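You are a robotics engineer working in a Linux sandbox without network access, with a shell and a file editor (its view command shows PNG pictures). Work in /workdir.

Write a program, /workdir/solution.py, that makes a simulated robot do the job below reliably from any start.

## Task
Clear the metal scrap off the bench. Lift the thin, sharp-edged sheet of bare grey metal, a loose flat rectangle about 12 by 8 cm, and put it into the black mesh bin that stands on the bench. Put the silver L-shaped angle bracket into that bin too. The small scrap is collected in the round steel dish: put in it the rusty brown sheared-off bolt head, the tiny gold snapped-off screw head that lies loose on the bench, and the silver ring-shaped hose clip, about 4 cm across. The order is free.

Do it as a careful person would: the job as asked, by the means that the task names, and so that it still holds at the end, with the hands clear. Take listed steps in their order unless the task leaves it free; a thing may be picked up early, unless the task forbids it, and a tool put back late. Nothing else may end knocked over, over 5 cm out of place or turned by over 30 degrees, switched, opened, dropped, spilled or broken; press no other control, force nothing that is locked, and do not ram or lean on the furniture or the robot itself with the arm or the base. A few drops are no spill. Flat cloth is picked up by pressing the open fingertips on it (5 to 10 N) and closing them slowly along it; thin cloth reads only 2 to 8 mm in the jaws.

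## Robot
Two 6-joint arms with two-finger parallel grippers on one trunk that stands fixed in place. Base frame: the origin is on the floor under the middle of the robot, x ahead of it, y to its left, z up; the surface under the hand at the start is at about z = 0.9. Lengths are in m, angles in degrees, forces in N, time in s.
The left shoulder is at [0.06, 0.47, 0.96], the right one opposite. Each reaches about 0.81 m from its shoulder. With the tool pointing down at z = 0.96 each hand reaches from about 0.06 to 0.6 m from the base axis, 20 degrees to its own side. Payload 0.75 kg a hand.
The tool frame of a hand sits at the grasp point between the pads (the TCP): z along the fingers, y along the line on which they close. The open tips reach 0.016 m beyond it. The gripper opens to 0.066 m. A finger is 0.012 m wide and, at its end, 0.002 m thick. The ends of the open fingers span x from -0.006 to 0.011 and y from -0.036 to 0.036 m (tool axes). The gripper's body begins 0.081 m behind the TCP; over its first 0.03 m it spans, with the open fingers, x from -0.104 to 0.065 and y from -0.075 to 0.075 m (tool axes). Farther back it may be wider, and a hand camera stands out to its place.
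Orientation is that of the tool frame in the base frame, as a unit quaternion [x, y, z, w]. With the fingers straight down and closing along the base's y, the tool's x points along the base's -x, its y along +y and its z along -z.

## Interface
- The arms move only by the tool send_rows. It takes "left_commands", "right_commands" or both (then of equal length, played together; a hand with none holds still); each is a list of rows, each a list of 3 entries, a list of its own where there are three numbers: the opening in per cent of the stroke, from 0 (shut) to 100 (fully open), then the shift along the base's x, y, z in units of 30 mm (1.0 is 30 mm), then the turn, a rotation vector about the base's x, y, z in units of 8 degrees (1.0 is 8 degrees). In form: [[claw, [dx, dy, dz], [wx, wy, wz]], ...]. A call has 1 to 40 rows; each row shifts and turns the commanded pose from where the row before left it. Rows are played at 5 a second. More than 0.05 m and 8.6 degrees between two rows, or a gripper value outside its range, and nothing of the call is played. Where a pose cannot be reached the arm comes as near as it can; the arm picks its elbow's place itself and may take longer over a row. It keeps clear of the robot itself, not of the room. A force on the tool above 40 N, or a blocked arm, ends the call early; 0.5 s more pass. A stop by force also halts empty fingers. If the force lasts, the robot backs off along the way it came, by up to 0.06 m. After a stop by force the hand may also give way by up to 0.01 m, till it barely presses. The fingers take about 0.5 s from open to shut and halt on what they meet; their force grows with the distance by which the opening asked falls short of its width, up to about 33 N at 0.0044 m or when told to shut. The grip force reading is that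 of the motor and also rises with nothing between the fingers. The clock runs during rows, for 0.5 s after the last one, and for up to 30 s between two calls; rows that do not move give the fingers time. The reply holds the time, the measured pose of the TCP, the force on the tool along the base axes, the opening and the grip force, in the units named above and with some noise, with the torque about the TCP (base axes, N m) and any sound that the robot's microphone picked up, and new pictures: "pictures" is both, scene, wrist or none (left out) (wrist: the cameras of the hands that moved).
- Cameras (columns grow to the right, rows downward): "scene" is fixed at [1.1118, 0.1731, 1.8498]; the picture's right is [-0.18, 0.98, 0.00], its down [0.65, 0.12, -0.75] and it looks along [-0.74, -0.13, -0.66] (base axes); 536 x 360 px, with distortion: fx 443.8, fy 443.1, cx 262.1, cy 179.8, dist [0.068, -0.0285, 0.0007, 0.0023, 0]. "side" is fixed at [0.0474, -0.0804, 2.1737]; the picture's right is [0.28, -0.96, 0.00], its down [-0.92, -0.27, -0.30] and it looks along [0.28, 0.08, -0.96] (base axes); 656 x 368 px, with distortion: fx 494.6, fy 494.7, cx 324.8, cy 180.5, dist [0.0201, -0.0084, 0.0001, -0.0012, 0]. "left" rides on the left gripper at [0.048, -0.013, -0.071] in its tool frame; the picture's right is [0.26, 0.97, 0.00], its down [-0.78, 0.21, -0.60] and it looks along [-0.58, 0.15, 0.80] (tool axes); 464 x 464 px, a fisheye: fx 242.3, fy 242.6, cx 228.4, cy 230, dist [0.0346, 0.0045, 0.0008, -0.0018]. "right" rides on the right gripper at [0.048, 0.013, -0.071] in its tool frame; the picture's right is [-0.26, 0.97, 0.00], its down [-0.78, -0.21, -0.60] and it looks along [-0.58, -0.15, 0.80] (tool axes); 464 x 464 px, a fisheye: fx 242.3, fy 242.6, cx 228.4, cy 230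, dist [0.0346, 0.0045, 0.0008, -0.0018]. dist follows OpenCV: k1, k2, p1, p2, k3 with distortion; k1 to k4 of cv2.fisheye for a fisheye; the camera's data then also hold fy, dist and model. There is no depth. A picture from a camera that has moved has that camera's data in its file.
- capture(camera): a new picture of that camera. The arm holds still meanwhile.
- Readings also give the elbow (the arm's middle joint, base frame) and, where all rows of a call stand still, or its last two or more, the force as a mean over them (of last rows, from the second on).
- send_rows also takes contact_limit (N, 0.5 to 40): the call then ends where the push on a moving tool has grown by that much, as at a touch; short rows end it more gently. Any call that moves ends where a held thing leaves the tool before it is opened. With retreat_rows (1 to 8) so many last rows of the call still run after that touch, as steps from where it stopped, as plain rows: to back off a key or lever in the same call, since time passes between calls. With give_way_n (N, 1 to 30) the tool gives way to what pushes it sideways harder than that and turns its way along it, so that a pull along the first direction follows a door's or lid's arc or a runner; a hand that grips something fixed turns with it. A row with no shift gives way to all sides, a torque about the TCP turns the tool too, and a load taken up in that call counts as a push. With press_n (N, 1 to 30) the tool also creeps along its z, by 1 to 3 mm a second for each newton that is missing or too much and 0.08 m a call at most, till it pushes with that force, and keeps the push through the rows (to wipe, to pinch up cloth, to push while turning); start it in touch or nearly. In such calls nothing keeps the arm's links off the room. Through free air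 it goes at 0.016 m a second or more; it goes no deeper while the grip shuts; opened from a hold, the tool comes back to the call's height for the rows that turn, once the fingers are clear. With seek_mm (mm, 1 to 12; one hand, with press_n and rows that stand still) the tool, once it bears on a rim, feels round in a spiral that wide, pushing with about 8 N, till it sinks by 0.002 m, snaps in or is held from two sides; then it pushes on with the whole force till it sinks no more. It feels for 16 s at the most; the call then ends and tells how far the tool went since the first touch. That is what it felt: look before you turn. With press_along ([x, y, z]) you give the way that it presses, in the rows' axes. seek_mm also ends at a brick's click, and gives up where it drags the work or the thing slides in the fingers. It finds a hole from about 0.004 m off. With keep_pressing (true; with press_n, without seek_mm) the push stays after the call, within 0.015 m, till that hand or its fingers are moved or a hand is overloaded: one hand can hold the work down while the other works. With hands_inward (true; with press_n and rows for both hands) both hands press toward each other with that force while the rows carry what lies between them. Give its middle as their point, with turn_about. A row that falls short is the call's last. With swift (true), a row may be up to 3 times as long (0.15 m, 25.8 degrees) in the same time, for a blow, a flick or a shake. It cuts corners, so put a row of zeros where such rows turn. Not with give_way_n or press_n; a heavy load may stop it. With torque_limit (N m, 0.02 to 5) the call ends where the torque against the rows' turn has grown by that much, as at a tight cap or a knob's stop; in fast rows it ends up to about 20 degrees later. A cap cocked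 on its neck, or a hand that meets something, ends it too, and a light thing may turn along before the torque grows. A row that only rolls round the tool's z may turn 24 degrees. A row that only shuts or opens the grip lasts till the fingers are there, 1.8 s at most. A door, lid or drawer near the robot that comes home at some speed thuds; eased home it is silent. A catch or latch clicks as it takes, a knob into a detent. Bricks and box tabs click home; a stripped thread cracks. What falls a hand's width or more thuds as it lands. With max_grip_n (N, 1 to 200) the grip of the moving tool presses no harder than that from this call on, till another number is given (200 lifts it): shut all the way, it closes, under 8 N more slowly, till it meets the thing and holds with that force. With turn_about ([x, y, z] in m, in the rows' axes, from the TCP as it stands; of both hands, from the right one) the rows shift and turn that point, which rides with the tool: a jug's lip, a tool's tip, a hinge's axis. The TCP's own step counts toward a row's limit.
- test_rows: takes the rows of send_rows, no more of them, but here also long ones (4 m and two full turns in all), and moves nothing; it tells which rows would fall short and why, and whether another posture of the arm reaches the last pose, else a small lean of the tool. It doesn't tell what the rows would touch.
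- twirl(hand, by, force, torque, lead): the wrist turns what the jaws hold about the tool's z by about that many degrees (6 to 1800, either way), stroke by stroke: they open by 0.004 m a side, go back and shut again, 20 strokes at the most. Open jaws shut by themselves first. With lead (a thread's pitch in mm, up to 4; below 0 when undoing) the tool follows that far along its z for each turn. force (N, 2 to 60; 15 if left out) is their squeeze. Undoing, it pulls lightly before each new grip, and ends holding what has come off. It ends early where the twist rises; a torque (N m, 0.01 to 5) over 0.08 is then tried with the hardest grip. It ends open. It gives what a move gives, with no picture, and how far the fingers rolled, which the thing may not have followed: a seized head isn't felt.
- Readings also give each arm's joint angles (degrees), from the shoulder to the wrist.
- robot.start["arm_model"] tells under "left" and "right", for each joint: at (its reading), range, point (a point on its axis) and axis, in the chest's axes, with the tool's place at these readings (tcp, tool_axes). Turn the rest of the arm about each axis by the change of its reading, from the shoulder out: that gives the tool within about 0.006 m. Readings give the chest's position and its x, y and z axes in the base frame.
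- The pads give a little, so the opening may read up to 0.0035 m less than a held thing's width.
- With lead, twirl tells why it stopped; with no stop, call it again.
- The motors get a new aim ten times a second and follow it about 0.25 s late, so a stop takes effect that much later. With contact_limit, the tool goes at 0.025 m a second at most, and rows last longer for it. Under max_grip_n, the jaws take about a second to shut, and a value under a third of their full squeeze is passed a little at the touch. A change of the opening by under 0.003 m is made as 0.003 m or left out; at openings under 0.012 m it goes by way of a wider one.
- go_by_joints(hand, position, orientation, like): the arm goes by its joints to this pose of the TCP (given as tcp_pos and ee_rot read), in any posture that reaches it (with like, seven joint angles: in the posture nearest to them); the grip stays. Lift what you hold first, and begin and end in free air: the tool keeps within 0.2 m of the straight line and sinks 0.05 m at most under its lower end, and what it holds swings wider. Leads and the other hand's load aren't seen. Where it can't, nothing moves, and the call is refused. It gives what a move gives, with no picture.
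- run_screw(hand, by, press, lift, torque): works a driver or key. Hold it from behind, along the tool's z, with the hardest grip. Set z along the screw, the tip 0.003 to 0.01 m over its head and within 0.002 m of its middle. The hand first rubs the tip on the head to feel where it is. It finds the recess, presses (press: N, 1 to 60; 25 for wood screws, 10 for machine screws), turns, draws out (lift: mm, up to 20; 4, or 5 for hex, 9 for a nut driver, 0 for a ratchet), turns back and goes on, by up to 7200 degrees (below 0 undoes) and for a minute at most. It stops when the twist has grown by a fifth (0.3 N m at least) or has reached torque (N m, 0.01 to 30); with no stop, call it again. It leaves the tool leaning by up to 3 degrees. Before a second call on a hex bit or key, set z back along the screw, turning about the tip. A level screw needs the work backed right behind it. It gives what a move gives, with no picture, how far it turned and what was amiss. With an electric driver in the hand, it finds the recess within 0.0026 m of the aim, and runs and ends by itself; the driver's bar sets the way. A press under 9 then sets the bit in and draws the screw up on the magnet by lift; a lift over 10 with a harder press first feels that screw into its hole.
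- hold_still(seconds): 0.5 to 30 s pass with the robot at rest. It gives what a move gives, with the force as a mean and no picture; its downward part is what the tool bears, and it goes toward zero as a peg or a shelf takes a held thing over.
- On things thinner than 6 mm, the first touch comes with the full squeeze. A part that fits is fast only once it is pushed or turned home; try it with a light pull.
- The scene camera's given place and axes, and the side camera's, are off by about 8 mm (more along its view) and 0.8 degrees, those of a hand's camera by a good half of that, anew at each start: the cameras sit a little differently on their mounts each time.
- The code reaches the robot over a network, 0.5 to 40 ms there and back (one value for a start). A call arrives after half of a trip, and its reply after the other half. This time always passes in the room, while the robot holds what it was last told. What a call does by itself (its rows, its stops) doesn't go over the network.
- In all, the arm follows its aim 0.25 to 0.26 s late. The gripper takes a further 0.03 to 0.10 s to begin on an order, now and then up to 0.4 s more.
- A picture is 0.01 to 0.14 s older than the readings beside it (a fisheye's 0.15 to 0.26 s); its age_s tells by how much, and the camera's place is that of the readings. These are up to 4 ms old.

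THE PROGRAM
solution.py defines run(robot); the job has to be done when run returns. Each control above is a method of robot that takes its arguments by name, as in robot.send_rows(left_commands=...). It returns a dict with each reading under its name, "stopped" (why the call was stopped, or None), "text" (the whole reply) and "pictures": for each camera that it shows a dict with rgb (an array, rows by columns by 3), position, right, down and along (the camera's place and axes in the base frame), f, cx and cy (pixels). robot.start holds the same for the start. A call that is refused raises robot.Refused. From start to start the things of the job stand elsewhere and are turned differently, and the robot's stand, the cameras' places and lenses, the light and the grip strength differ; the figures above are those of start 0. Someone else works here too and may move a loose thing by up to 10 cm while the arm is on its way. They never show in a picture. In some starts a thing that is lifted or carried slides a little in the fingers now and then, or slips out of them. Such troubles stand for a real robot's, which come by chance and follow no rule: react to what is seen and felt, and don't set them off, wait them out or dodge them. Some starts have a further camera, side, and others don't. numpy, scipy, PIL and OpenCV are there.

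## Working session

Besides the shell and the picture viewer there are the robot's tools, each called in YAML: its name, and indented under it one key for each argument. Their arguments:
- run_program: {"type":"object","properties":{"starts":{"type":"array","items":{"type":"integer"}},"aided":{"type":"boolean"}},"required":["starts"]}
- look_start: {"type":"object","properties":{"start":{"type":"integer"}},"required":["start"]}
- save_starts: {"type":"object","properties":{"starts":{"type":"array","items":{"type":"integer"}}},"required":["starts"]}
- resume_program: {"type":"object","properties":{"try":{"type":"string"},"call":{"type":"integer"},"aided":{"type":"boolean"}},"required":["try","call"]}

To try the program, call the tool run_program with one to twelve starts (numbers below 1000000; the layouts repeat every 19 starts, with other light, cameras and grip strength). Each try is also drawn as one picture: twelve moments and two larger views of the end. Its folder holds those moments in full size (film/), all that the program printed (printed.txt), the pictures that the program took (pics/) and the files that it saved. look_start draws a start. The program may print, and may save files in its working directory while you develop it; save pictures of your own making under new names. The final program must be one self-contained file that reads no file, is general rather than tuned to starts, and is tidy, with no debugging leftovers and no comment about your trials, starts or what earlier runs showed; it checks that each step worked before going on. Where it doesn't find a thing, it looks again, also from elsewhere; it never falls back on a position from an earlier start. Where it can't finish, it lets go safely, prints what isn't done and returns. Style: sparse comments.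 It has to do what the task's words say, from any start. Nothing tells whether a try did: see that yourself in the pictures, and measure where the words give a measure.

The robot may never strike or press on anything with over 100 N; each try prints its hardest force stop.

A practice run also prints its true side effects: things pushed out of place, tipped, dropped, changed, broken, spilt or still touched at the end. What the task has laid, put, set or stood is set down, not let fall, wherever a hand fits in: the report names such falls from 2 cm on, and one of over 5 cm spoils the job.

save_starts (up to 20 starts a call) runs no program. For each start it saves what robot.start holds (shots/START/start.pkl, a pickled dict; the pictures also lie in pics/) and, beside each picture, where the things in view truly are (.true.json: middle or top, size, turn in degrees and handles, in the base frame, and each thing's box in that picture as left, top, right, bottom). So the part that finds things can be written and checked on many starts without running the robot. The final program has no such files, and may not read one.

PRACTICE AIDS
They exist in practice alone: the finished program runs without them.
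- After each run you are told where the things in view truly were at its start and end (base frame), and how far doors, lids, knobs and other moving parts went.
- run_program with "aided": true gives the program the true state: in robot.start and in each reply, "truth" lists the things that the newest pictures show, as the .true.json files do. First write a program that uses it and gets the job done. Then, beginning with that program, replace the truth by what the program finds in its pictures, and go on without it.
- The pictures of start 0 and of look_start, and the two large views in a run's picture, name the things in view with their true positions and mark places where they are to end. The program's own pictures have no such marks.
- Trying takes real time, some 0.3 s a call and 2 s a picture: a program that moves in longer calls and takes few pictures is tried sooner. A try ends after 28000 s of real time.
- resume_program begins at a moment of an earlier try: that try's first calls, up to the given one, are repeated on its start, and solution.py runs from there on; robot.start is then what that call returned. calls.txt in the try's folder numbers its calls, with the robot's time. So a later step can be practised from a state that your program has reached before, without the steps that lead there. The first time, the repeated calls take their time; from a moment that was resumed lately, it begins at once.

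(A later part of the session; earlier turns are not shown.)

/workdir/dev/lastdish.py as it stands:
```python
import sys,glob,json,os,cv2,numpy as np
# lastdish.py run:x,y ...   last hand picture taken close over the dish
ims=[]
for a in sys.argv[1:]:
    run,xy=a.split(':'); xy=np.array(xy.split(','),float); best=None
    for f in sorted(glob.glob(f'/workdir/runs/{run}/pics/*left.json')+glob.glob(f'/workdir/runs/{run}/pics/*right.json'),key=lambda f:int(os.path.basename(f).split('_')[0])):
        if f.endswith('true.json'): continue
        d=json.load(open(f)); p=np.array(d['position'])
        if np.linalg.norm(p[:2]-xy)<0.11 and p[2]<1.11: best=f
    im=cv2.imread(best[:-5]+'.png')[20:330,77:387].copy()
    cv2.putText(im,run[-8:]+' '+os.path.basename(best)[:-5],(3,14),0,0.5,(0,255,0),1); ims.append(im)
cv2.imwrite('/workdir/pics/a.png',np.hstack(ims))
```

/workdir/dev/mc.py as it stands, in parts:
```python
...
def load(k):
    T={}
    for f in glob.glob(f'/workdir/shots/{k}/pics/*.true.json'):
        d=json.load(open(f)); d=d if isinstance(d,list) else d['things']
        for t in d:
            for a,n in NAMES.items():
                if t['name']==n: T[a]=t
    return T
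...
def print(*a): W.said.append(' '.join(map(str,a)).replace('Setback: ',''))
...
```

View /workdir/pics/a.png

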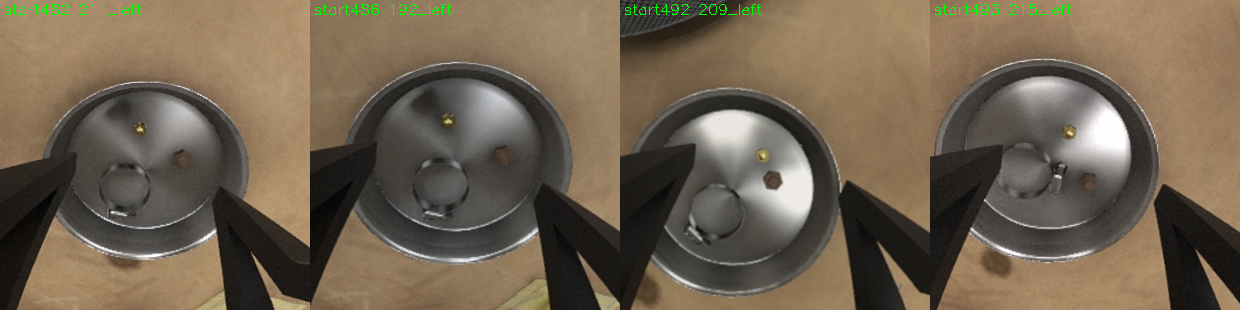

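View /workdir/pics/b.png

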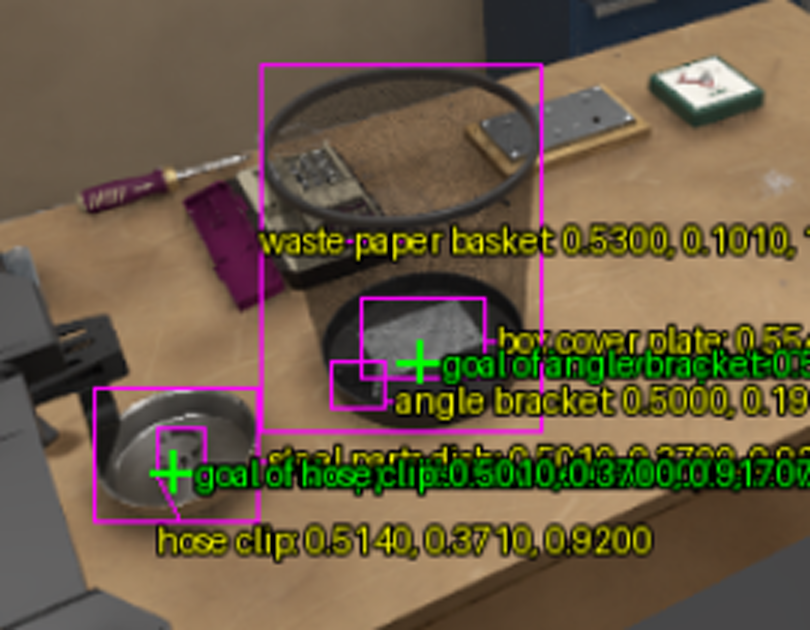

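run_program:
  starts: [495,496,497,498,499,502,507,500,501,504,511,516]

```text
start 495: the program ran to its end; ended at 446 s after 338 calls; force stops 0; side effects: none; picture: runs/031_start495/film.png
truly, at the start (base frame, m): box cover plate middle [0.38, -0.32, 0.901], turned -90.0 degrees; waste paper basket middle [0.553, -0.115, 1.045], turned 180.0 degrees; angle bracket middle [0.466, -0.317, 0.925], turned -75.0 degrees; sheared bolt head middle [0.296, 0.21, 0.905], turned 175.0 degrees; steel parts dish middle [0.458, 0.262, 0.921], turned -76.0 degrees; snapped screw head middle [0.317, 0.11, 0.904], turned 31.0 degrees; hose clip middle [0.27, 0.011, 0.906], turned 1.0 degrees
truly, at the end (base frame, m): box cover plate middle [0.513, -0.152, 0.964], turned 46.0 degrees; waste paper basket middle [0.553, -0.115, 1.045], turned 180.0 degrees; angle bracket middle [0.614, -0.075, 0.929], turned 160.0 degrees; sheared bolt head middle [0.432, 0.277, 0.919], turned 176.0 degrees; steel parts dish middle [0.458, 0.26, 0.921], turned -74.0 degrees; snapped screw head middle [0.433, 0.234, 0.918], turned 85.0 degrees; hose clip middle [0.481, 0.258, 0.92], turned 86.0 degrees
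truly, parts that move: purple case lid turns from 0 (shut) to 191 (open) degrees: 190.6 at the start, 190.6 to 190.6 on the way, 190.6 at the end; clear bit cover turns from 0 (shut) to 200 (open) degrees: 200 at the start, 200 to 200 on the way, 200 at the end; gauge spindle turns from 0 (shut) to 122 (open) degrees: 0 at the start, 0 to 0 on the way, 0 at the end
Setback: the bracket is not where it was seen.
All the scrap is cleared.

start 496: the program ran to its end; ended at 440 s after 333 calls; force stops 0; side effects: none; picture: runs/031_start496/film.png
truly, at the start (base frame, m): box cover plate middle [0.38, -0.32, 0.901], turned -90.0 degrees; waste paper basket middle [0.53, -0.1, 1.045], turned -90.0 degrees; angle bracket middle [0.498, -0.466, 0.925], turned 122.0 degrees; sheared bolt head middle [0.334, 0.2, 0.905], turned -80.0 degrees; steel parts dish middle [0.487, 0.232, 0.921], turned 95.0 degrees; snapped screw head middle [0.322, -0.012, 0.904], turned -75.0 degrees; hose clip middle [0.309, 0.101, 0.906], turned 27.0 degrees
truly, at the end (base frame, m): box cover plate middle [0.556, -0.117, 0.908], turned -175.0 degrees; waste paper basket middle [0.533, -0.101, 1.045], turned -90.0 degrees; angle bracket middle [0.584, -0.085, 0.929], turned -156.0 degrees; sheared bolt head middle [0.459, 0.255, 0.919], turned -107.0 degrees; steel parts dish middle [0.486, 0.234, 0.921], turned 95.0 degrees; snapped screw head middle [0.463, 0.215, 0.918], turned 153.0 degrees; hose clip middle [0.51, 0.239, 0.92], turned 110.0 degrees
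truly, parts that move: purple case lid turns from 0 (shut) to 191 (open) degrees: 190.6 at the start, 190.6 to 190.6 on the way, 190.6 at the end; clear bit cover turns from 0 (shut) to 200 (open) degrees: 200 at the start, 200 to 200 on the way, 200 at the end; gauge spindle turns from 0 (shut) to 122 (open) degrees: 0 at the start, 0 to 0 on the way, 0 at the end; red peak hand turns from 0 (shut) to 124 (open) degrees: 0 at the start, 0 to 0 on the way, 0 at the end
Setback: the screw is no longer under the hand.
All the scrap is cleared.

start 497: the program ran to its end; ended at 532 s after 365 calls; force stops 0; side effects: none; picture: runs/031_start497/film.png
truly, at the start (base frame, m): box cover plate middle [0.38, -0.12, 0.901], turned -90.0 degrees; waste paper basket middle [0.508, 0.127, 1.045], turned -174.0 degrees; angle bracket middle [0.461, -0.289, 0.925], turned 157.0 degrees; sheared bolt head middle [0.363, 0.452, 0.905], turned -68.0 degrees; steel parts dish middle [0.502, 0.377, 0.921], turned -70.0 degrees; snapped screw head middle [0.29, 0.095, 0.904], turned -149.0 degrees; hose clip middle [0.272, 0.211, 0.906], turned -147.0 degrees; ten millimetre washer middle [0.57, -0.615, 0.901], turned -65.0 degrees; ten millimetre nut middle [0.6, -0.565, 0.904], turned -90.0 degrees
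truly, at the end (base frame, m): box cover plate middle [0.532, 0.11, 0.905], turned 30.0 degrees; waste paper basket middle [0.509, 0.128, 1.045], turned -174.0 degrees; angle bracket middle [0.529, 0.205, 0.906], turned -16.0 degrees; sheared bolt head middle [0.463, 0.375, 0.919], turned -14.0 degrees; steel parts dish middle [0.496, 0.38, 0.921], turned -71.0 degrees; hose clip middle [0.517, 0.402, 0.92], turned 117.0 degrees; ten millimetre washer middle [0.57, -0.615, 0.901], turned -65.0 degrees; ten millimetre nut middle [0.6, -0.565, 0.904], turned -90.0 degrees
truly, parts that move: gauge spindle turns from 0 (shut) to 122 (open) degrees: 0 at the start, 0 to 0 on the way, 0 at the end; purple case lid turns from 0 (shut) to 191 (open) degrees: 190.6 at the start, 190.6 to 190.6 on the way, 190.6 at the end; red peak hand turns from 0 (shut) to 124 (open) degrees: 0 at the start, 0 to 0 on the way, 0 at the end; clear bit cover turns from 0 (shut) to 200 (open) degrees: 200 at the start, 200 to 200 on the way, 200 at the end
All the scrap is cleared.

start 498: the program ran to its end; ended at 455 s after 371 calls; force stops 0; side effects: none; picture: runs/031_start498/film.png
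truly, at the start (base frame, m): box cover plate middle [0.43, -0.37, 0.901], turned -90.0 degrees; waste paper basket middle [0.556, -0.174, 1.045], turned 3.0 degrees; angle bracket middle [0.513, -0.444, 0.925], turned 41.0 degrees; sheared bolt head middle [0.449, 0.072, 0.905], turned -77.0 degrees; steel parts dish middle [0.549, 0.228, 0.921], turned 11.0 degrees; snapped screw head middle [0.333, 0.007, 0.904], turned -24.0 degrees; hose clip middle [0.367, 0.071, 0.906], turned 179.0 degrees
truly, at the end (base frame, m): box cover plate middle [0.533, -0.136, 0.907], turned -146.0 degrees; waste paper basket middle [0.557, -0.171, 1.045], turned 2.0 degrees; angle bracket middle [0.59, -0.174, 0.929], turned 95.0 degrees; sheared bolt head middle [0.524, 0.244, 0.919], turned 91.0 degrees; steel parts dish middle [0.549, 0.228, 0.921], turned 11.0 degrees; snapped screw head middle [0.521, 0.202, 0.918], turned 39.0 degrees; hose clip middle [0.564, 0.229, 0.92], turned -107.0 degrees
truly, parts that move: purple case lid turns from 0 (shut) to 191 (open) degrees: 190.6 at the start, 190.6 to 190.6 on the way, 190.6 at the end; clear bit cover turns from 0 (shut) to 200 (open) degrees: 200 at the start, 200 to 200 on the way, 200 at the end; gauge spindle turns from 0 (shut) to 122 (open) degrees: 0 at the start, 0 to 0 on the way, 0 at the end; red peak hand turns from 0 (shut) to 124 (open) degrees: 0 at the start, 0 to 0 on the way, 0 at the end
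Setback: the jaws missed the bolt.
Setback: the bolt is not where it was seen.
All the scrap is cleared.

start 499: the program ran to its end; ended at 430 s after 324 calls; force stops 0; side effects: none; picture: runs/031_start499/film.png
truly, at the start (base frame, m): box cover plate middle [0.43, -0.37, 0.901], turned -90.0 degrees; waste paper basket middle [0.568, -0.16, 1.045], turned -89.0 degrees; angle bracket middle [0.533, -0.491, 0.925], turned 1.0 degrees; sheared bolt head middle [0.404, 0.293, 0.905], turned -124.0 degrees; steel parts dish middle [0.521, 0.209, 0.921], turned -174.0 degrees; snapped screw head middle [0.353, -0.026, 0.904], turned 13.0 degrees; hose clip middle [0.342, 0.093, 0.906], turned 15.0 degrees
truly, at the end (base frame, m): box cover plate middle [0.602, -0.164, 0.905], turned -178.0 degrees; waste paper basket middle [0.57, -0.161, 1.045], turned -89.0 degrees; angle bracket middle [0.488, -0.182, 0.921], turned 130.0 degrees; sheared bolt head middle [0.498, 0.23, 0.919], turned -105.0 degrees; steel parts dish middle [0.522, 0.21, 0.921], turned -175.0 degrees; snapped screw head middle [0.495, 0.187, 0.918], turned 121.0 degrees; hose clip middle [0.554, 0.21, 0.92], turned 70.0 degrees
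truly, parts that move: purple case lid turns from 0 (shut) to 191 (open) degrees: 190.6 at the start, 190.6 to 190.6 on the way, 190.6 at the end; clear bit cover turns from 0 (shut) to 200 (open) degrees: 200 at the start, 200 to 200 on the way, 200 at the end; gauge spindle turns from 0 (shut) to 122 (open) degrees: 0 at the start, 0 to 0 on the way, 0 at the end
All the scrap is cleared.

start 502: the program ran to its end; ended at 454 s after 346 calls; force stops 0; side effects: none; picture: runs/031_start502/film.png
truly, at the start (base frame, m): box cover plate middle [0.38, -0.32, 0.901], turned -90.0 degrees; waste paper basket middle [0.521, -0.111, 1.045], turned -98.0 degrees; angle bracket middle [0.397, -0.435, 0.925], turned -80.0 degrees; sheared bolt head middle [0.326, 0.24, 0.905], turned -19.0 degrees; steel parts dish middle [0.451, 0.299, 0.921], turned -33.0 degrees; snapped screw head middle [0.323, -0.097, 0.904], turned 148.0 degrees; hose clip middle [0.296, -0.002, 0.906], turned -12.0 degrees
truly, at the end (base frame, m): box cover plate middle [0.513, -0.081, 0.905], turned -122.0 degrees; waste paper basket middle [0.521, -0.11, 1.045], turned -98.0 degrees; angle bracket middle [0.527, -0.192, 0.921], turned -52.0 degrees; sheared bolt head middle [0.426, 0.32, 0.919], turned -34.0 degrees; steel parts dish middle [0.45, 0.3, 0.921], turned -35.0 degrees; snapped screw head middle [0.426, 0.281, 0.918], turned 13.0 degrees; hose clip middle [0.478, 0.299, 0.92], turned 73.0 degrees
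truly, parts that move: purple case lid turns from 0 (shut) to 191 (open) degrees: 190.6 at the start, 190.6 to 190.6 on the way, 190.6 at the end; clear bit cover turns from 0 (shut) to 200 (open) degrees: 200 at the start, 200 to 200 on the way, 200 at the end
Setback: the jaws missed the bolt.
All the scrap is cleared.

start 507: the program ran to its end; ended at 562 s after 397 calls; force stops 0; side effects: hose clip was dropped, not set down; hose clip was let fall 6 cm into its place; picture: runs/031_start507/film.png
truly, at the start (base frame, m): box cover plate middle [0.43, -0.37, 0.901], turned -90.0 degrees; waste paper basket middle [0.58, -0.15, 1.045], turned -90.0 degrees; angle bracket middle [0.509, -0.335, 0.925], turned 19.0 degrees; sheared bolt head middle [0.316, 0.213, 0.905], turned 163.0 degrees; steel parts dish middle [0.531, 0.233, 0.921], turned 26.0 degrees; snapped screw head middle [0.415, -0.118, 0.904], turned 166.0 degrees; hose clip middle [0.438, 0.09, 0.906], turned 171.0 degrees
truly, at the end (base frame, m): box cover plate middle [0.567, -0.13, 0.905], turned -102.0 degrees; waste paper basket middle [0.581, -0.149, 1.045], turned -90.0 degrees; angle bracket middle [0.494, -0.109, 0.921], turned -159.0 degrees; sheared bolt head middle [0.505, 0.249, 0.919], turned 148.0 degrees; steel parts dish middle [0.531, 0.233, 0.921], turned 27.0 degrees; snapped screw head middle [0.504, 0.206, 0.918], turned -116.0 degrees; hose clip middle [0.553, 0.234, 0.92], turned -92.0 degrees
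truly, parts that move: purple case lid turns from 0 (shut) to 191 (open) degrees: 190.6 at the start, 190.6 to 190.6 on the way, 190.6 at the end; clear bit cover turns from 0 (shut) to 200 (open) degrees: 200 at the start, 200 to 200 on the way, 200 at the end
Setback: the left arm did not get there (stopped in row 16 (left hand): the held thing left the tool; the commanded pose is now the measured one).
All the scrap is cleared.

start 500: the program ran to its end; ended at 570 s after 423 calls; force stops 0; side effects: none; picture: runs/031_start500/film.png
truly, at the start (base frame, m): box cover plate middle [0.38, -0.32, 0.901], turned -90.0 degrees; waste paper basket middle [0.53, -0.1, 1.045], turned -90.0 degrees; angle bracket middle [0.451, -0.339, 0.925], turned -162.0 degrees; sheared bolt head middle [0.382, 0.31, 0.905], turned 115.0 degrees; steel parts dish middle [0.499, 0.243, 0.921], turned -166.0 degrees; snapped screw head middle [0.261, -0.039, 0.904], turned 114.0 degrees; hose clip middle [0.37, 0.224, 0.906], turned -1.0 degrees
truly, at the end (base frame, m): box cover plate middle [0.556, -0.12, 0.907], turned 138.0 degrees; waste paper basket middle [0.53, -0.102, 1.045], turned -90.0 degrees; angle bracket middle [0.547, -0.057, 0.929], turned -112.0 degrees; sheared bolt head middle [0.471, 0.268, 0.919], turned 95.0 degrees; steel parts dish middle [0.499, 0.245, 0.921], turned -167.0 degrees; snapped screw head middle [0.47, 0.219, 0.918], turned 134.0 degrees; hose clip middle [0.53, 0.251, 0.92], turned 121.0 degrees
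truly, parts that move: gauge spindle turns from 0 (shut) to 122 (open) degrees: 0 at the start, 0 to 0 on the way, 0 at the end; red peak hand turns from 0 (shut) to 124 (open) degrees: 0 at the start, 0 to 0 on the way, 0 at the end; purple case lid turns from 0 (shut) to 191 (open) degrees: 190.6 at the start, 190.6 to 190.6 on the way, 190.6 at the end; clear bit cover turns from 0 (shut) to 200 (open) degrees: 200 at the start, 200 to 200 on the way, 200 at the end
Setback: the sheet would not slide to the edge.
All the scrap is cleared.

start 501: the program ran to its end; ended at 412 s after 320 calls; force stops 0; side effects: none; picture: runs/031_start501/film.png
truly, at the start (base frame, m): box cover plate middle [0.38, -0.12, 0.901], turned -90.0 degrees; waste paper basket middle [0.539, 0.08, 1.045], turned 86.0 degrees; angle bracket middle [0.478, -0.267, 0.925], turned 53.0 degrees; sheared bolt head middle [0.328, 0.363, 0.905], turned -74.0 degrees; steel parts dish middle [0.486, 0.419, 0.921], turned 78.0 degrees; snapped screw head middle [0.257, 0.205, 0.904], turned 16.0 degrees; hose clip middle [0.341, 0.175, 0.906], turned -48.0 degrees; ten millimetre washer middle [0.57, -0.615, 0.901], turned -65.0 degrees; ten millimetre nut middle [0.6, -0.565, 0.904], turned -90.0 degrees
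truly, at the end (base frame, m): box cover plate middle [0.566, 0.082, 0.907], turned 37.0 degrees; waste paper basket middle [0.541, 0.081, 1.045], turned 86.0 degrees; angle bracket middle [0.57, 0.147, 0.929], turned 5.0 degrees; sheared bolt head middle [0.461, 0.433, 0.919], turned -88.0 degrees; steel parts dish middle [0.485, 0.417, 0.921], turned 81.0 degrees; snapped screw head middle [0.459, 0.394, 0.918], turned 40.0 degrees; hose clip middle [0.509, 0.414, 0.92], turned 113.0 degrees; ten millimetre washer middle [0.57, -0.615, 0.901], turned -65.0 degrees; ten millimetre nut middle [0.6, -0.565, 0.904], turned -90.0 degrees
truly, parts that move: clear bit cover turns from 0 (shut) to 200 (open) degrees: 200 at the start, 200 to 200 on the way, 200 at the end; purple case lid turns from 0 (shut) to 191 (open) degrees: 190.6 at the start, 190.6 to 190.6 on the way, 190.6 at the end; gauge spindle turns from 0 (shut) to 122 (open) degrees: 0 at the start, 0 to 0 on the way, 0 at the end; red peak hand turns from 0 (shut) to 124 (open) degrees: 0 at the start, 0 to 0 on the way, 0 at the end
All the scrap is cleared.

start 504: the program ran to its end; ended at 432 s after 324 calls; force stops 0; side effects: none; picture: runs/031_start504/film.png
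truly, at the start (base frame, m): box cover plate middle [0.38, -0.12, 0.901], turned -90.0 degrees; waste paper basket middle [0.511, 0.094, 1.045], turned 93.0 degrees; angle bracket middle [0.496, -0.237, 0.925], turned -6.0 degrees; sheared bolt head middle [0.32, 0.368, 0.905], turned -12.0 degrees; steel parts dish middle [0.492, 0.338, 0.921], turned -163.0 degrees; snapped screw head middle [0.354, 0.178, 0.904], turned 77.0 degrees; hose clip middle [0.279, 0.28, 0.906], turned 117.0 degrees; ten millimetre washer middle [0.57, -0.615, 0.901], turned -65.0 degrees; ten millimetre nut middle [0.6, -0.565, 0.904], turned -90.0 degrees
truly, at the end (base frame, m): box cover plate middle [0.484, 0.085, 0.907], turned -115.0 degrees; waste paper basket middle [0.51, 0.092, 1.045], turned 93.0 degrees; angle bracket middle [0.55, 0.132, 0.929], turned -130.0 degrees; sheared bolt head middle [0.458, 0.336, 0.919], turned -25.0 degrees; steel parts dish middle [0.489, 0.338, 0.921], turned -164.0 degrees; snapped screw head middle [0.482, 0.304, 0.918], turned -20.0 degrees; hose clip middle [0.51, 0.355, 0.92], turned 149.0 degrees; ten millimetre washer middle [0.57, -0.615, 0.901], turned -65.0 degrees; ten millimetre nut middle [0.6, -0.565, 0.904], turned -90.0 degrees
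truly, parts that move: gauge spindle turns from 0 (shut) to 122 (open) degrees: 0 at the start, 0 to 0 on the way, 0 at the end; red peak hand turns from 0 (shut) to 124 (open) degrees: 0 at the start, 0 to 0 on the way, 0 at the end; clear bit cover turns from 0 (shut) to 200 (open) degrees: 200 at the start, 200 to 200 on the way, 200 at the end; purple case lid turns from 0 (shut) to 191 (open) degrees: 190.6 at the start, 190.6 to 190.6 on the way, 190.6 at the end
All the scrap is cleared.

start 511: the program ran to its end; ended at 488 s after 364 calls; force stops 0; side effects: none; picture: runs/031_start511/film.png
truly, at the start (base frame, m): box cover plate middle [0.43, -0.17, 0.901], turned -90.0 degrees; waste paper basket middle [0.566, 0.1, 1.045], turned 89.0 degrees; angle bracket middle [0.523, -0.325, 0.925], turned 54.0 degrees; sheared bolt head middle [0.511, 0.445, 0.905], turned 27.0 degrees; steel parts dish middle [0.541, 0.333, 0.921], turned 83.0 degrees; snapped screw head middle [0.375, 0.129, 0.904], turned 90.0 degrees; hose clip middle [0.337, 0.217, 0.906], turned 60.0 degrees
truly, at the end (base frame, m): box cover plate middle [0.559, 0.106, 0.925], turned -165.0 degrees; waste paper basket middle [0.561, 0.102, 1.045], turned 88.0 degrees; angle bracket middle [0.507, 0.067, 0.906], turned -132.0 degrees; sheared bolt head middle [0.506, 0.329, 0.919], turned -2.0 degrees; steel parts dish middle [0.539, 0.333, 0.921], turned 82.0 degrees; hose clip middle [0.553, 0.348, 0.92], turned 148.0 degrees
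truly, parts that move: gauge spindle turns from 0 (shut) to 122 (open) degrees: 0 at the start, 0 to 0 on the way, 0 at the end; red peak hand turns from 0 (shut) to 124 (open) degrees: 0 at the start, 0 to 0 on the way, 0 at the end; purple case lid turns from 0 (shut) to 191 (open) degrees: 190.6 at the start, 190.6 to 190.6 on the way, 190.6 at the end; clear bit cover turns from 0 (shut) to 200 (open) degrees: 200 at the start, 200 to 200 on the way, 200 at the end
All the scrap is cleared.

start 516: the program ran to its end; ended at 508 s after 359 calls; force stops 0; side effects: none; picture: runs/031_start516/film.png
truly, at the start (base frame, m): box cover plate middle [0.38, -0.12, 0.901], turned -90.0 degrees; waste paper basket middle [0.508, 0.127, 1.045], turned -174.0 degrees; angle bracket middle [0.461, -0.289, 0.925], turned 157.0 degrees; sheared bolt head middle [0.363, 0.452, 0.905], turned -68.0 degrees; steel parts dish middle [0.502, 0.377, 0.921], turned -70.0 degrees; snapped screw head middle [0.29, 0.095, 0.904], turned -149.0 degrees; hose clip middle [0.272, 0.211, 0.906], turned -147.0 degrees; ten millimetre washer middle [0.57, -0.615, 0.901], turned -65.0 degrees; ten millimetre nut middle [0.6, -0.565, 0.904], turned -90.0 degrees
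truly, at the end (base frame, m): box cover plate middle [0.526, 0.162, 0.907], turned -20.0 degrees; waste paper basket middle [0.508, 0.127, 1.045], turned -174.0 degrees; angle bracket middle [0.467, 0.172, 0.929], turned 39.0 degrees; sheared bolt head middle [0.469, 0.378, 0.919], turned -52.0 degrees; steel parts dish middle [0.5, 0.378, 0.921], turned -72.0 degrees; hose clip middle [0.522, 0.401, 0.92], turned 113.0 degrees; ten millimetre washer middle [0.57, -0.615, 0.901], turned -65.0 degrees; ten millimetre nut middle [0.6, -0.565, 0.904], turned -90.0 degrees
truly, parts that move: gauge spindle turns from 0 (shut) to 122 (open) degrees: 0 at the start, 0 to 0 on the way, 0 at the end; red peak hand turns from 0 (shut) to 124 (open) degrees: 0 at the start, 0 to 0 on the way, 0 at the end; purple case lid turns from 0 (shut) to 191 (open) degrees: 190.6 at the start, 190.6 to 190.6 on the way, 190.6 at the end; clear bit cover turns from 0 (shut) to 200 (open) degrees: 200 at the start, 200 to 200 on the way, 200 at the end
All the scrap is cleared.
```

```bash
cd /workdir; python - <<'EOF'
import glob,json,os,cv2,numpy as np
fs=sorted(glob.glob('runs/031_start507/pics/*left.json'),key=lambda f:int(os.path.basename(f).split('_')[0]))[1:13]
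ims=[]
for f in fs:
    print(os.path.basename(f)[:-5],[round(x,3) for x in json.load(open(f))['position']],end='; ')
for f in fs[2:10]:
    im=cv2.imread(f[:-5]+'.png')[40:360,72:392].copy(); cv2.putText(im,os.path.basename(f)[:-5],(3,14),0,0.5,(0,255,0),1); ims.append(im)
cv2.imwrite('pics/b.png',np.vstack([np.hstack(ims[:4]),np.hstack(ims[4:])]))
EOF
echo; sed -n '1,60p' runs/031_start507/calls.txt | tr '\n' ';'; python dev/lastdish.py 031_start497:0.496,0.38 031_start511:0.539,0.333 031_start516:0.5,0.378; python - <<'EOF'
import cv2,numpy as np
a=cv2.imread('/workdir/pics/a.png'); b=cv2.imread('/workdir/runs/031_start495/film/'+sorted(__import__('os').listdir('/workdir/runs/031_start495/film'))[-1])
b=cv2.resize(b,(int(b.shape[1]*310/b.shape[0]),310)); cv2.imwrite('/workdir/pics/a.png',np.hstack([a,b]))
EOF
```

```text
004_left [0.333, 0.101, 1.128]; 015_left [0.425, 0.144, 1.048]; 017_left [0.425, 0.144, 1.048]; 022_left [0.428, 0.141, 1.022]; 026_left [0.43, 0.144, 0.998]; 037_left [0.432, 0.144, 0.98]; 048_left [0.418, 0.218, 1.126]; 052_left [0.443, 0.167, 1.151]; 062_left [0.424, 0.395, 1.153]; 072_left [0.439, 0.168, 1.122]; 076_left [0.359, 0.507, 1.147]; 086_left [0.392, 0.24, 1.152]; 
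1 11.4 s send_rows;2 12.5 s hold_still;3 12.5 s capture;4 19.8 s send_rows;5 21.5 s send_rows;6 22.5 s hold_still;7 22.5 s capture;8 26.7 s send_rows;9 31.2 s send_rows;10 32.2 s hold_still;11 32.2 s capture;12 33.4 s hold_still;13 33.4 s capture;14 33.6 s capture;15 35.2 s send_rows;16 36.3 s send_rows;17 37.4 s hold_still;18 37.4 s capture;19 38.7 s send_rows;20 39.8 s hold_still;21 39.8 s capture;22 40.8 s send_rows;23 41.7 s send_rows;24 42.6 s send_rows;25 43.5 s send_rows;26 44.5 s send_rows;27 45.4 s send_rows;28 46.3 s send_rows;29 47.2 s send_rows;30 48.3 s hold_still;31 48.3 s capture;32 52.1 s send_rows;33 53.2 s send_rows;34 55.3 s send_rows;35 56.2 s send_rows;36 60.6 s send_rows;37 62.3 s send_rows;38 64.3 s send_rows;39 65.3 s hold_still;40 65.3 s capture;41 68.8 s send_rows;42 69.8 s hold_still;43 69.8 s capture;44 73.8 s send_rows;45 76.9 s send_rows;46 77.9 s hold_still;47 77.9 s capture;48 81.6 s send_rows;49 83.9 s send_rows;50 85.0 s hold_still;51 85.0 s capture;52 87.9 s send_rows;53 90.0 s send_rows;54 91.0 s hold_still;55 91.1 s capture;56 93.7 s send_rows;57 97.9 s send_rows;58 98.9 s hold_still;59 98.9 s capture;60 103.6 s send_rows;
```

View /workdir/pics/b.png

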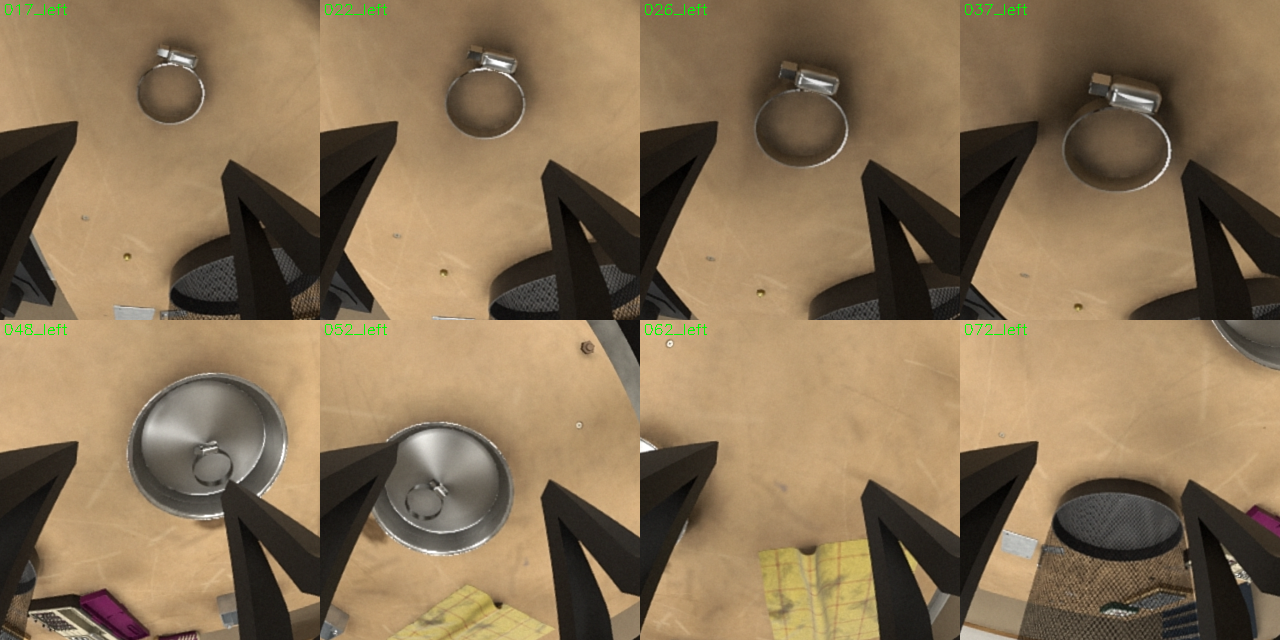

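View /workdir/pics/a.png

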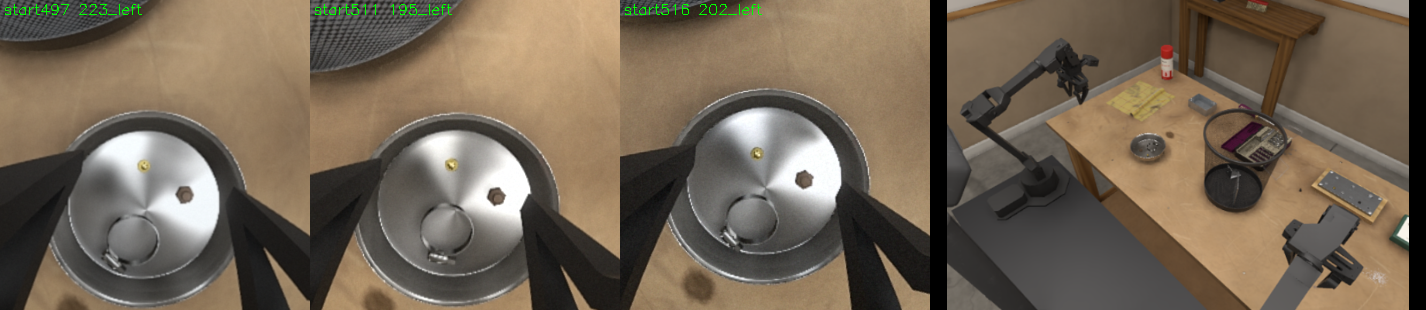

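```bash
cd /workdir && md5sum solution.py dev/final_b.txt && wc -l solution.py src/* && ls runs | tail -30
```

```text
4f07d17b81add9624c2556f1f2c387ff  solution.py
4f07d17b81add9624c2556f1f2c387ff  dev/final_b.txt
  1667 solution.py
    80 src/a_geom.py
   187 src/b_see.py
   319 src/b_things.py
   297 src/c_arm.py
   233 src/d_scout.py
   581 src/e_job.py
  3364 total
029_start477
029_start478
029_start479
029_start480
029_start483
029_start488
030_start481
030_start482
030_start484
030_start485
030_start486
030_start487
030_start489
030_start490
030_start491
030_start492
030_start493
030_start494
031_start495
031_start496
031_start497
031_start498
031_start499
031_start500
031_start501
031_start502
031_start504
031_start507
031_start511
031_start516
```

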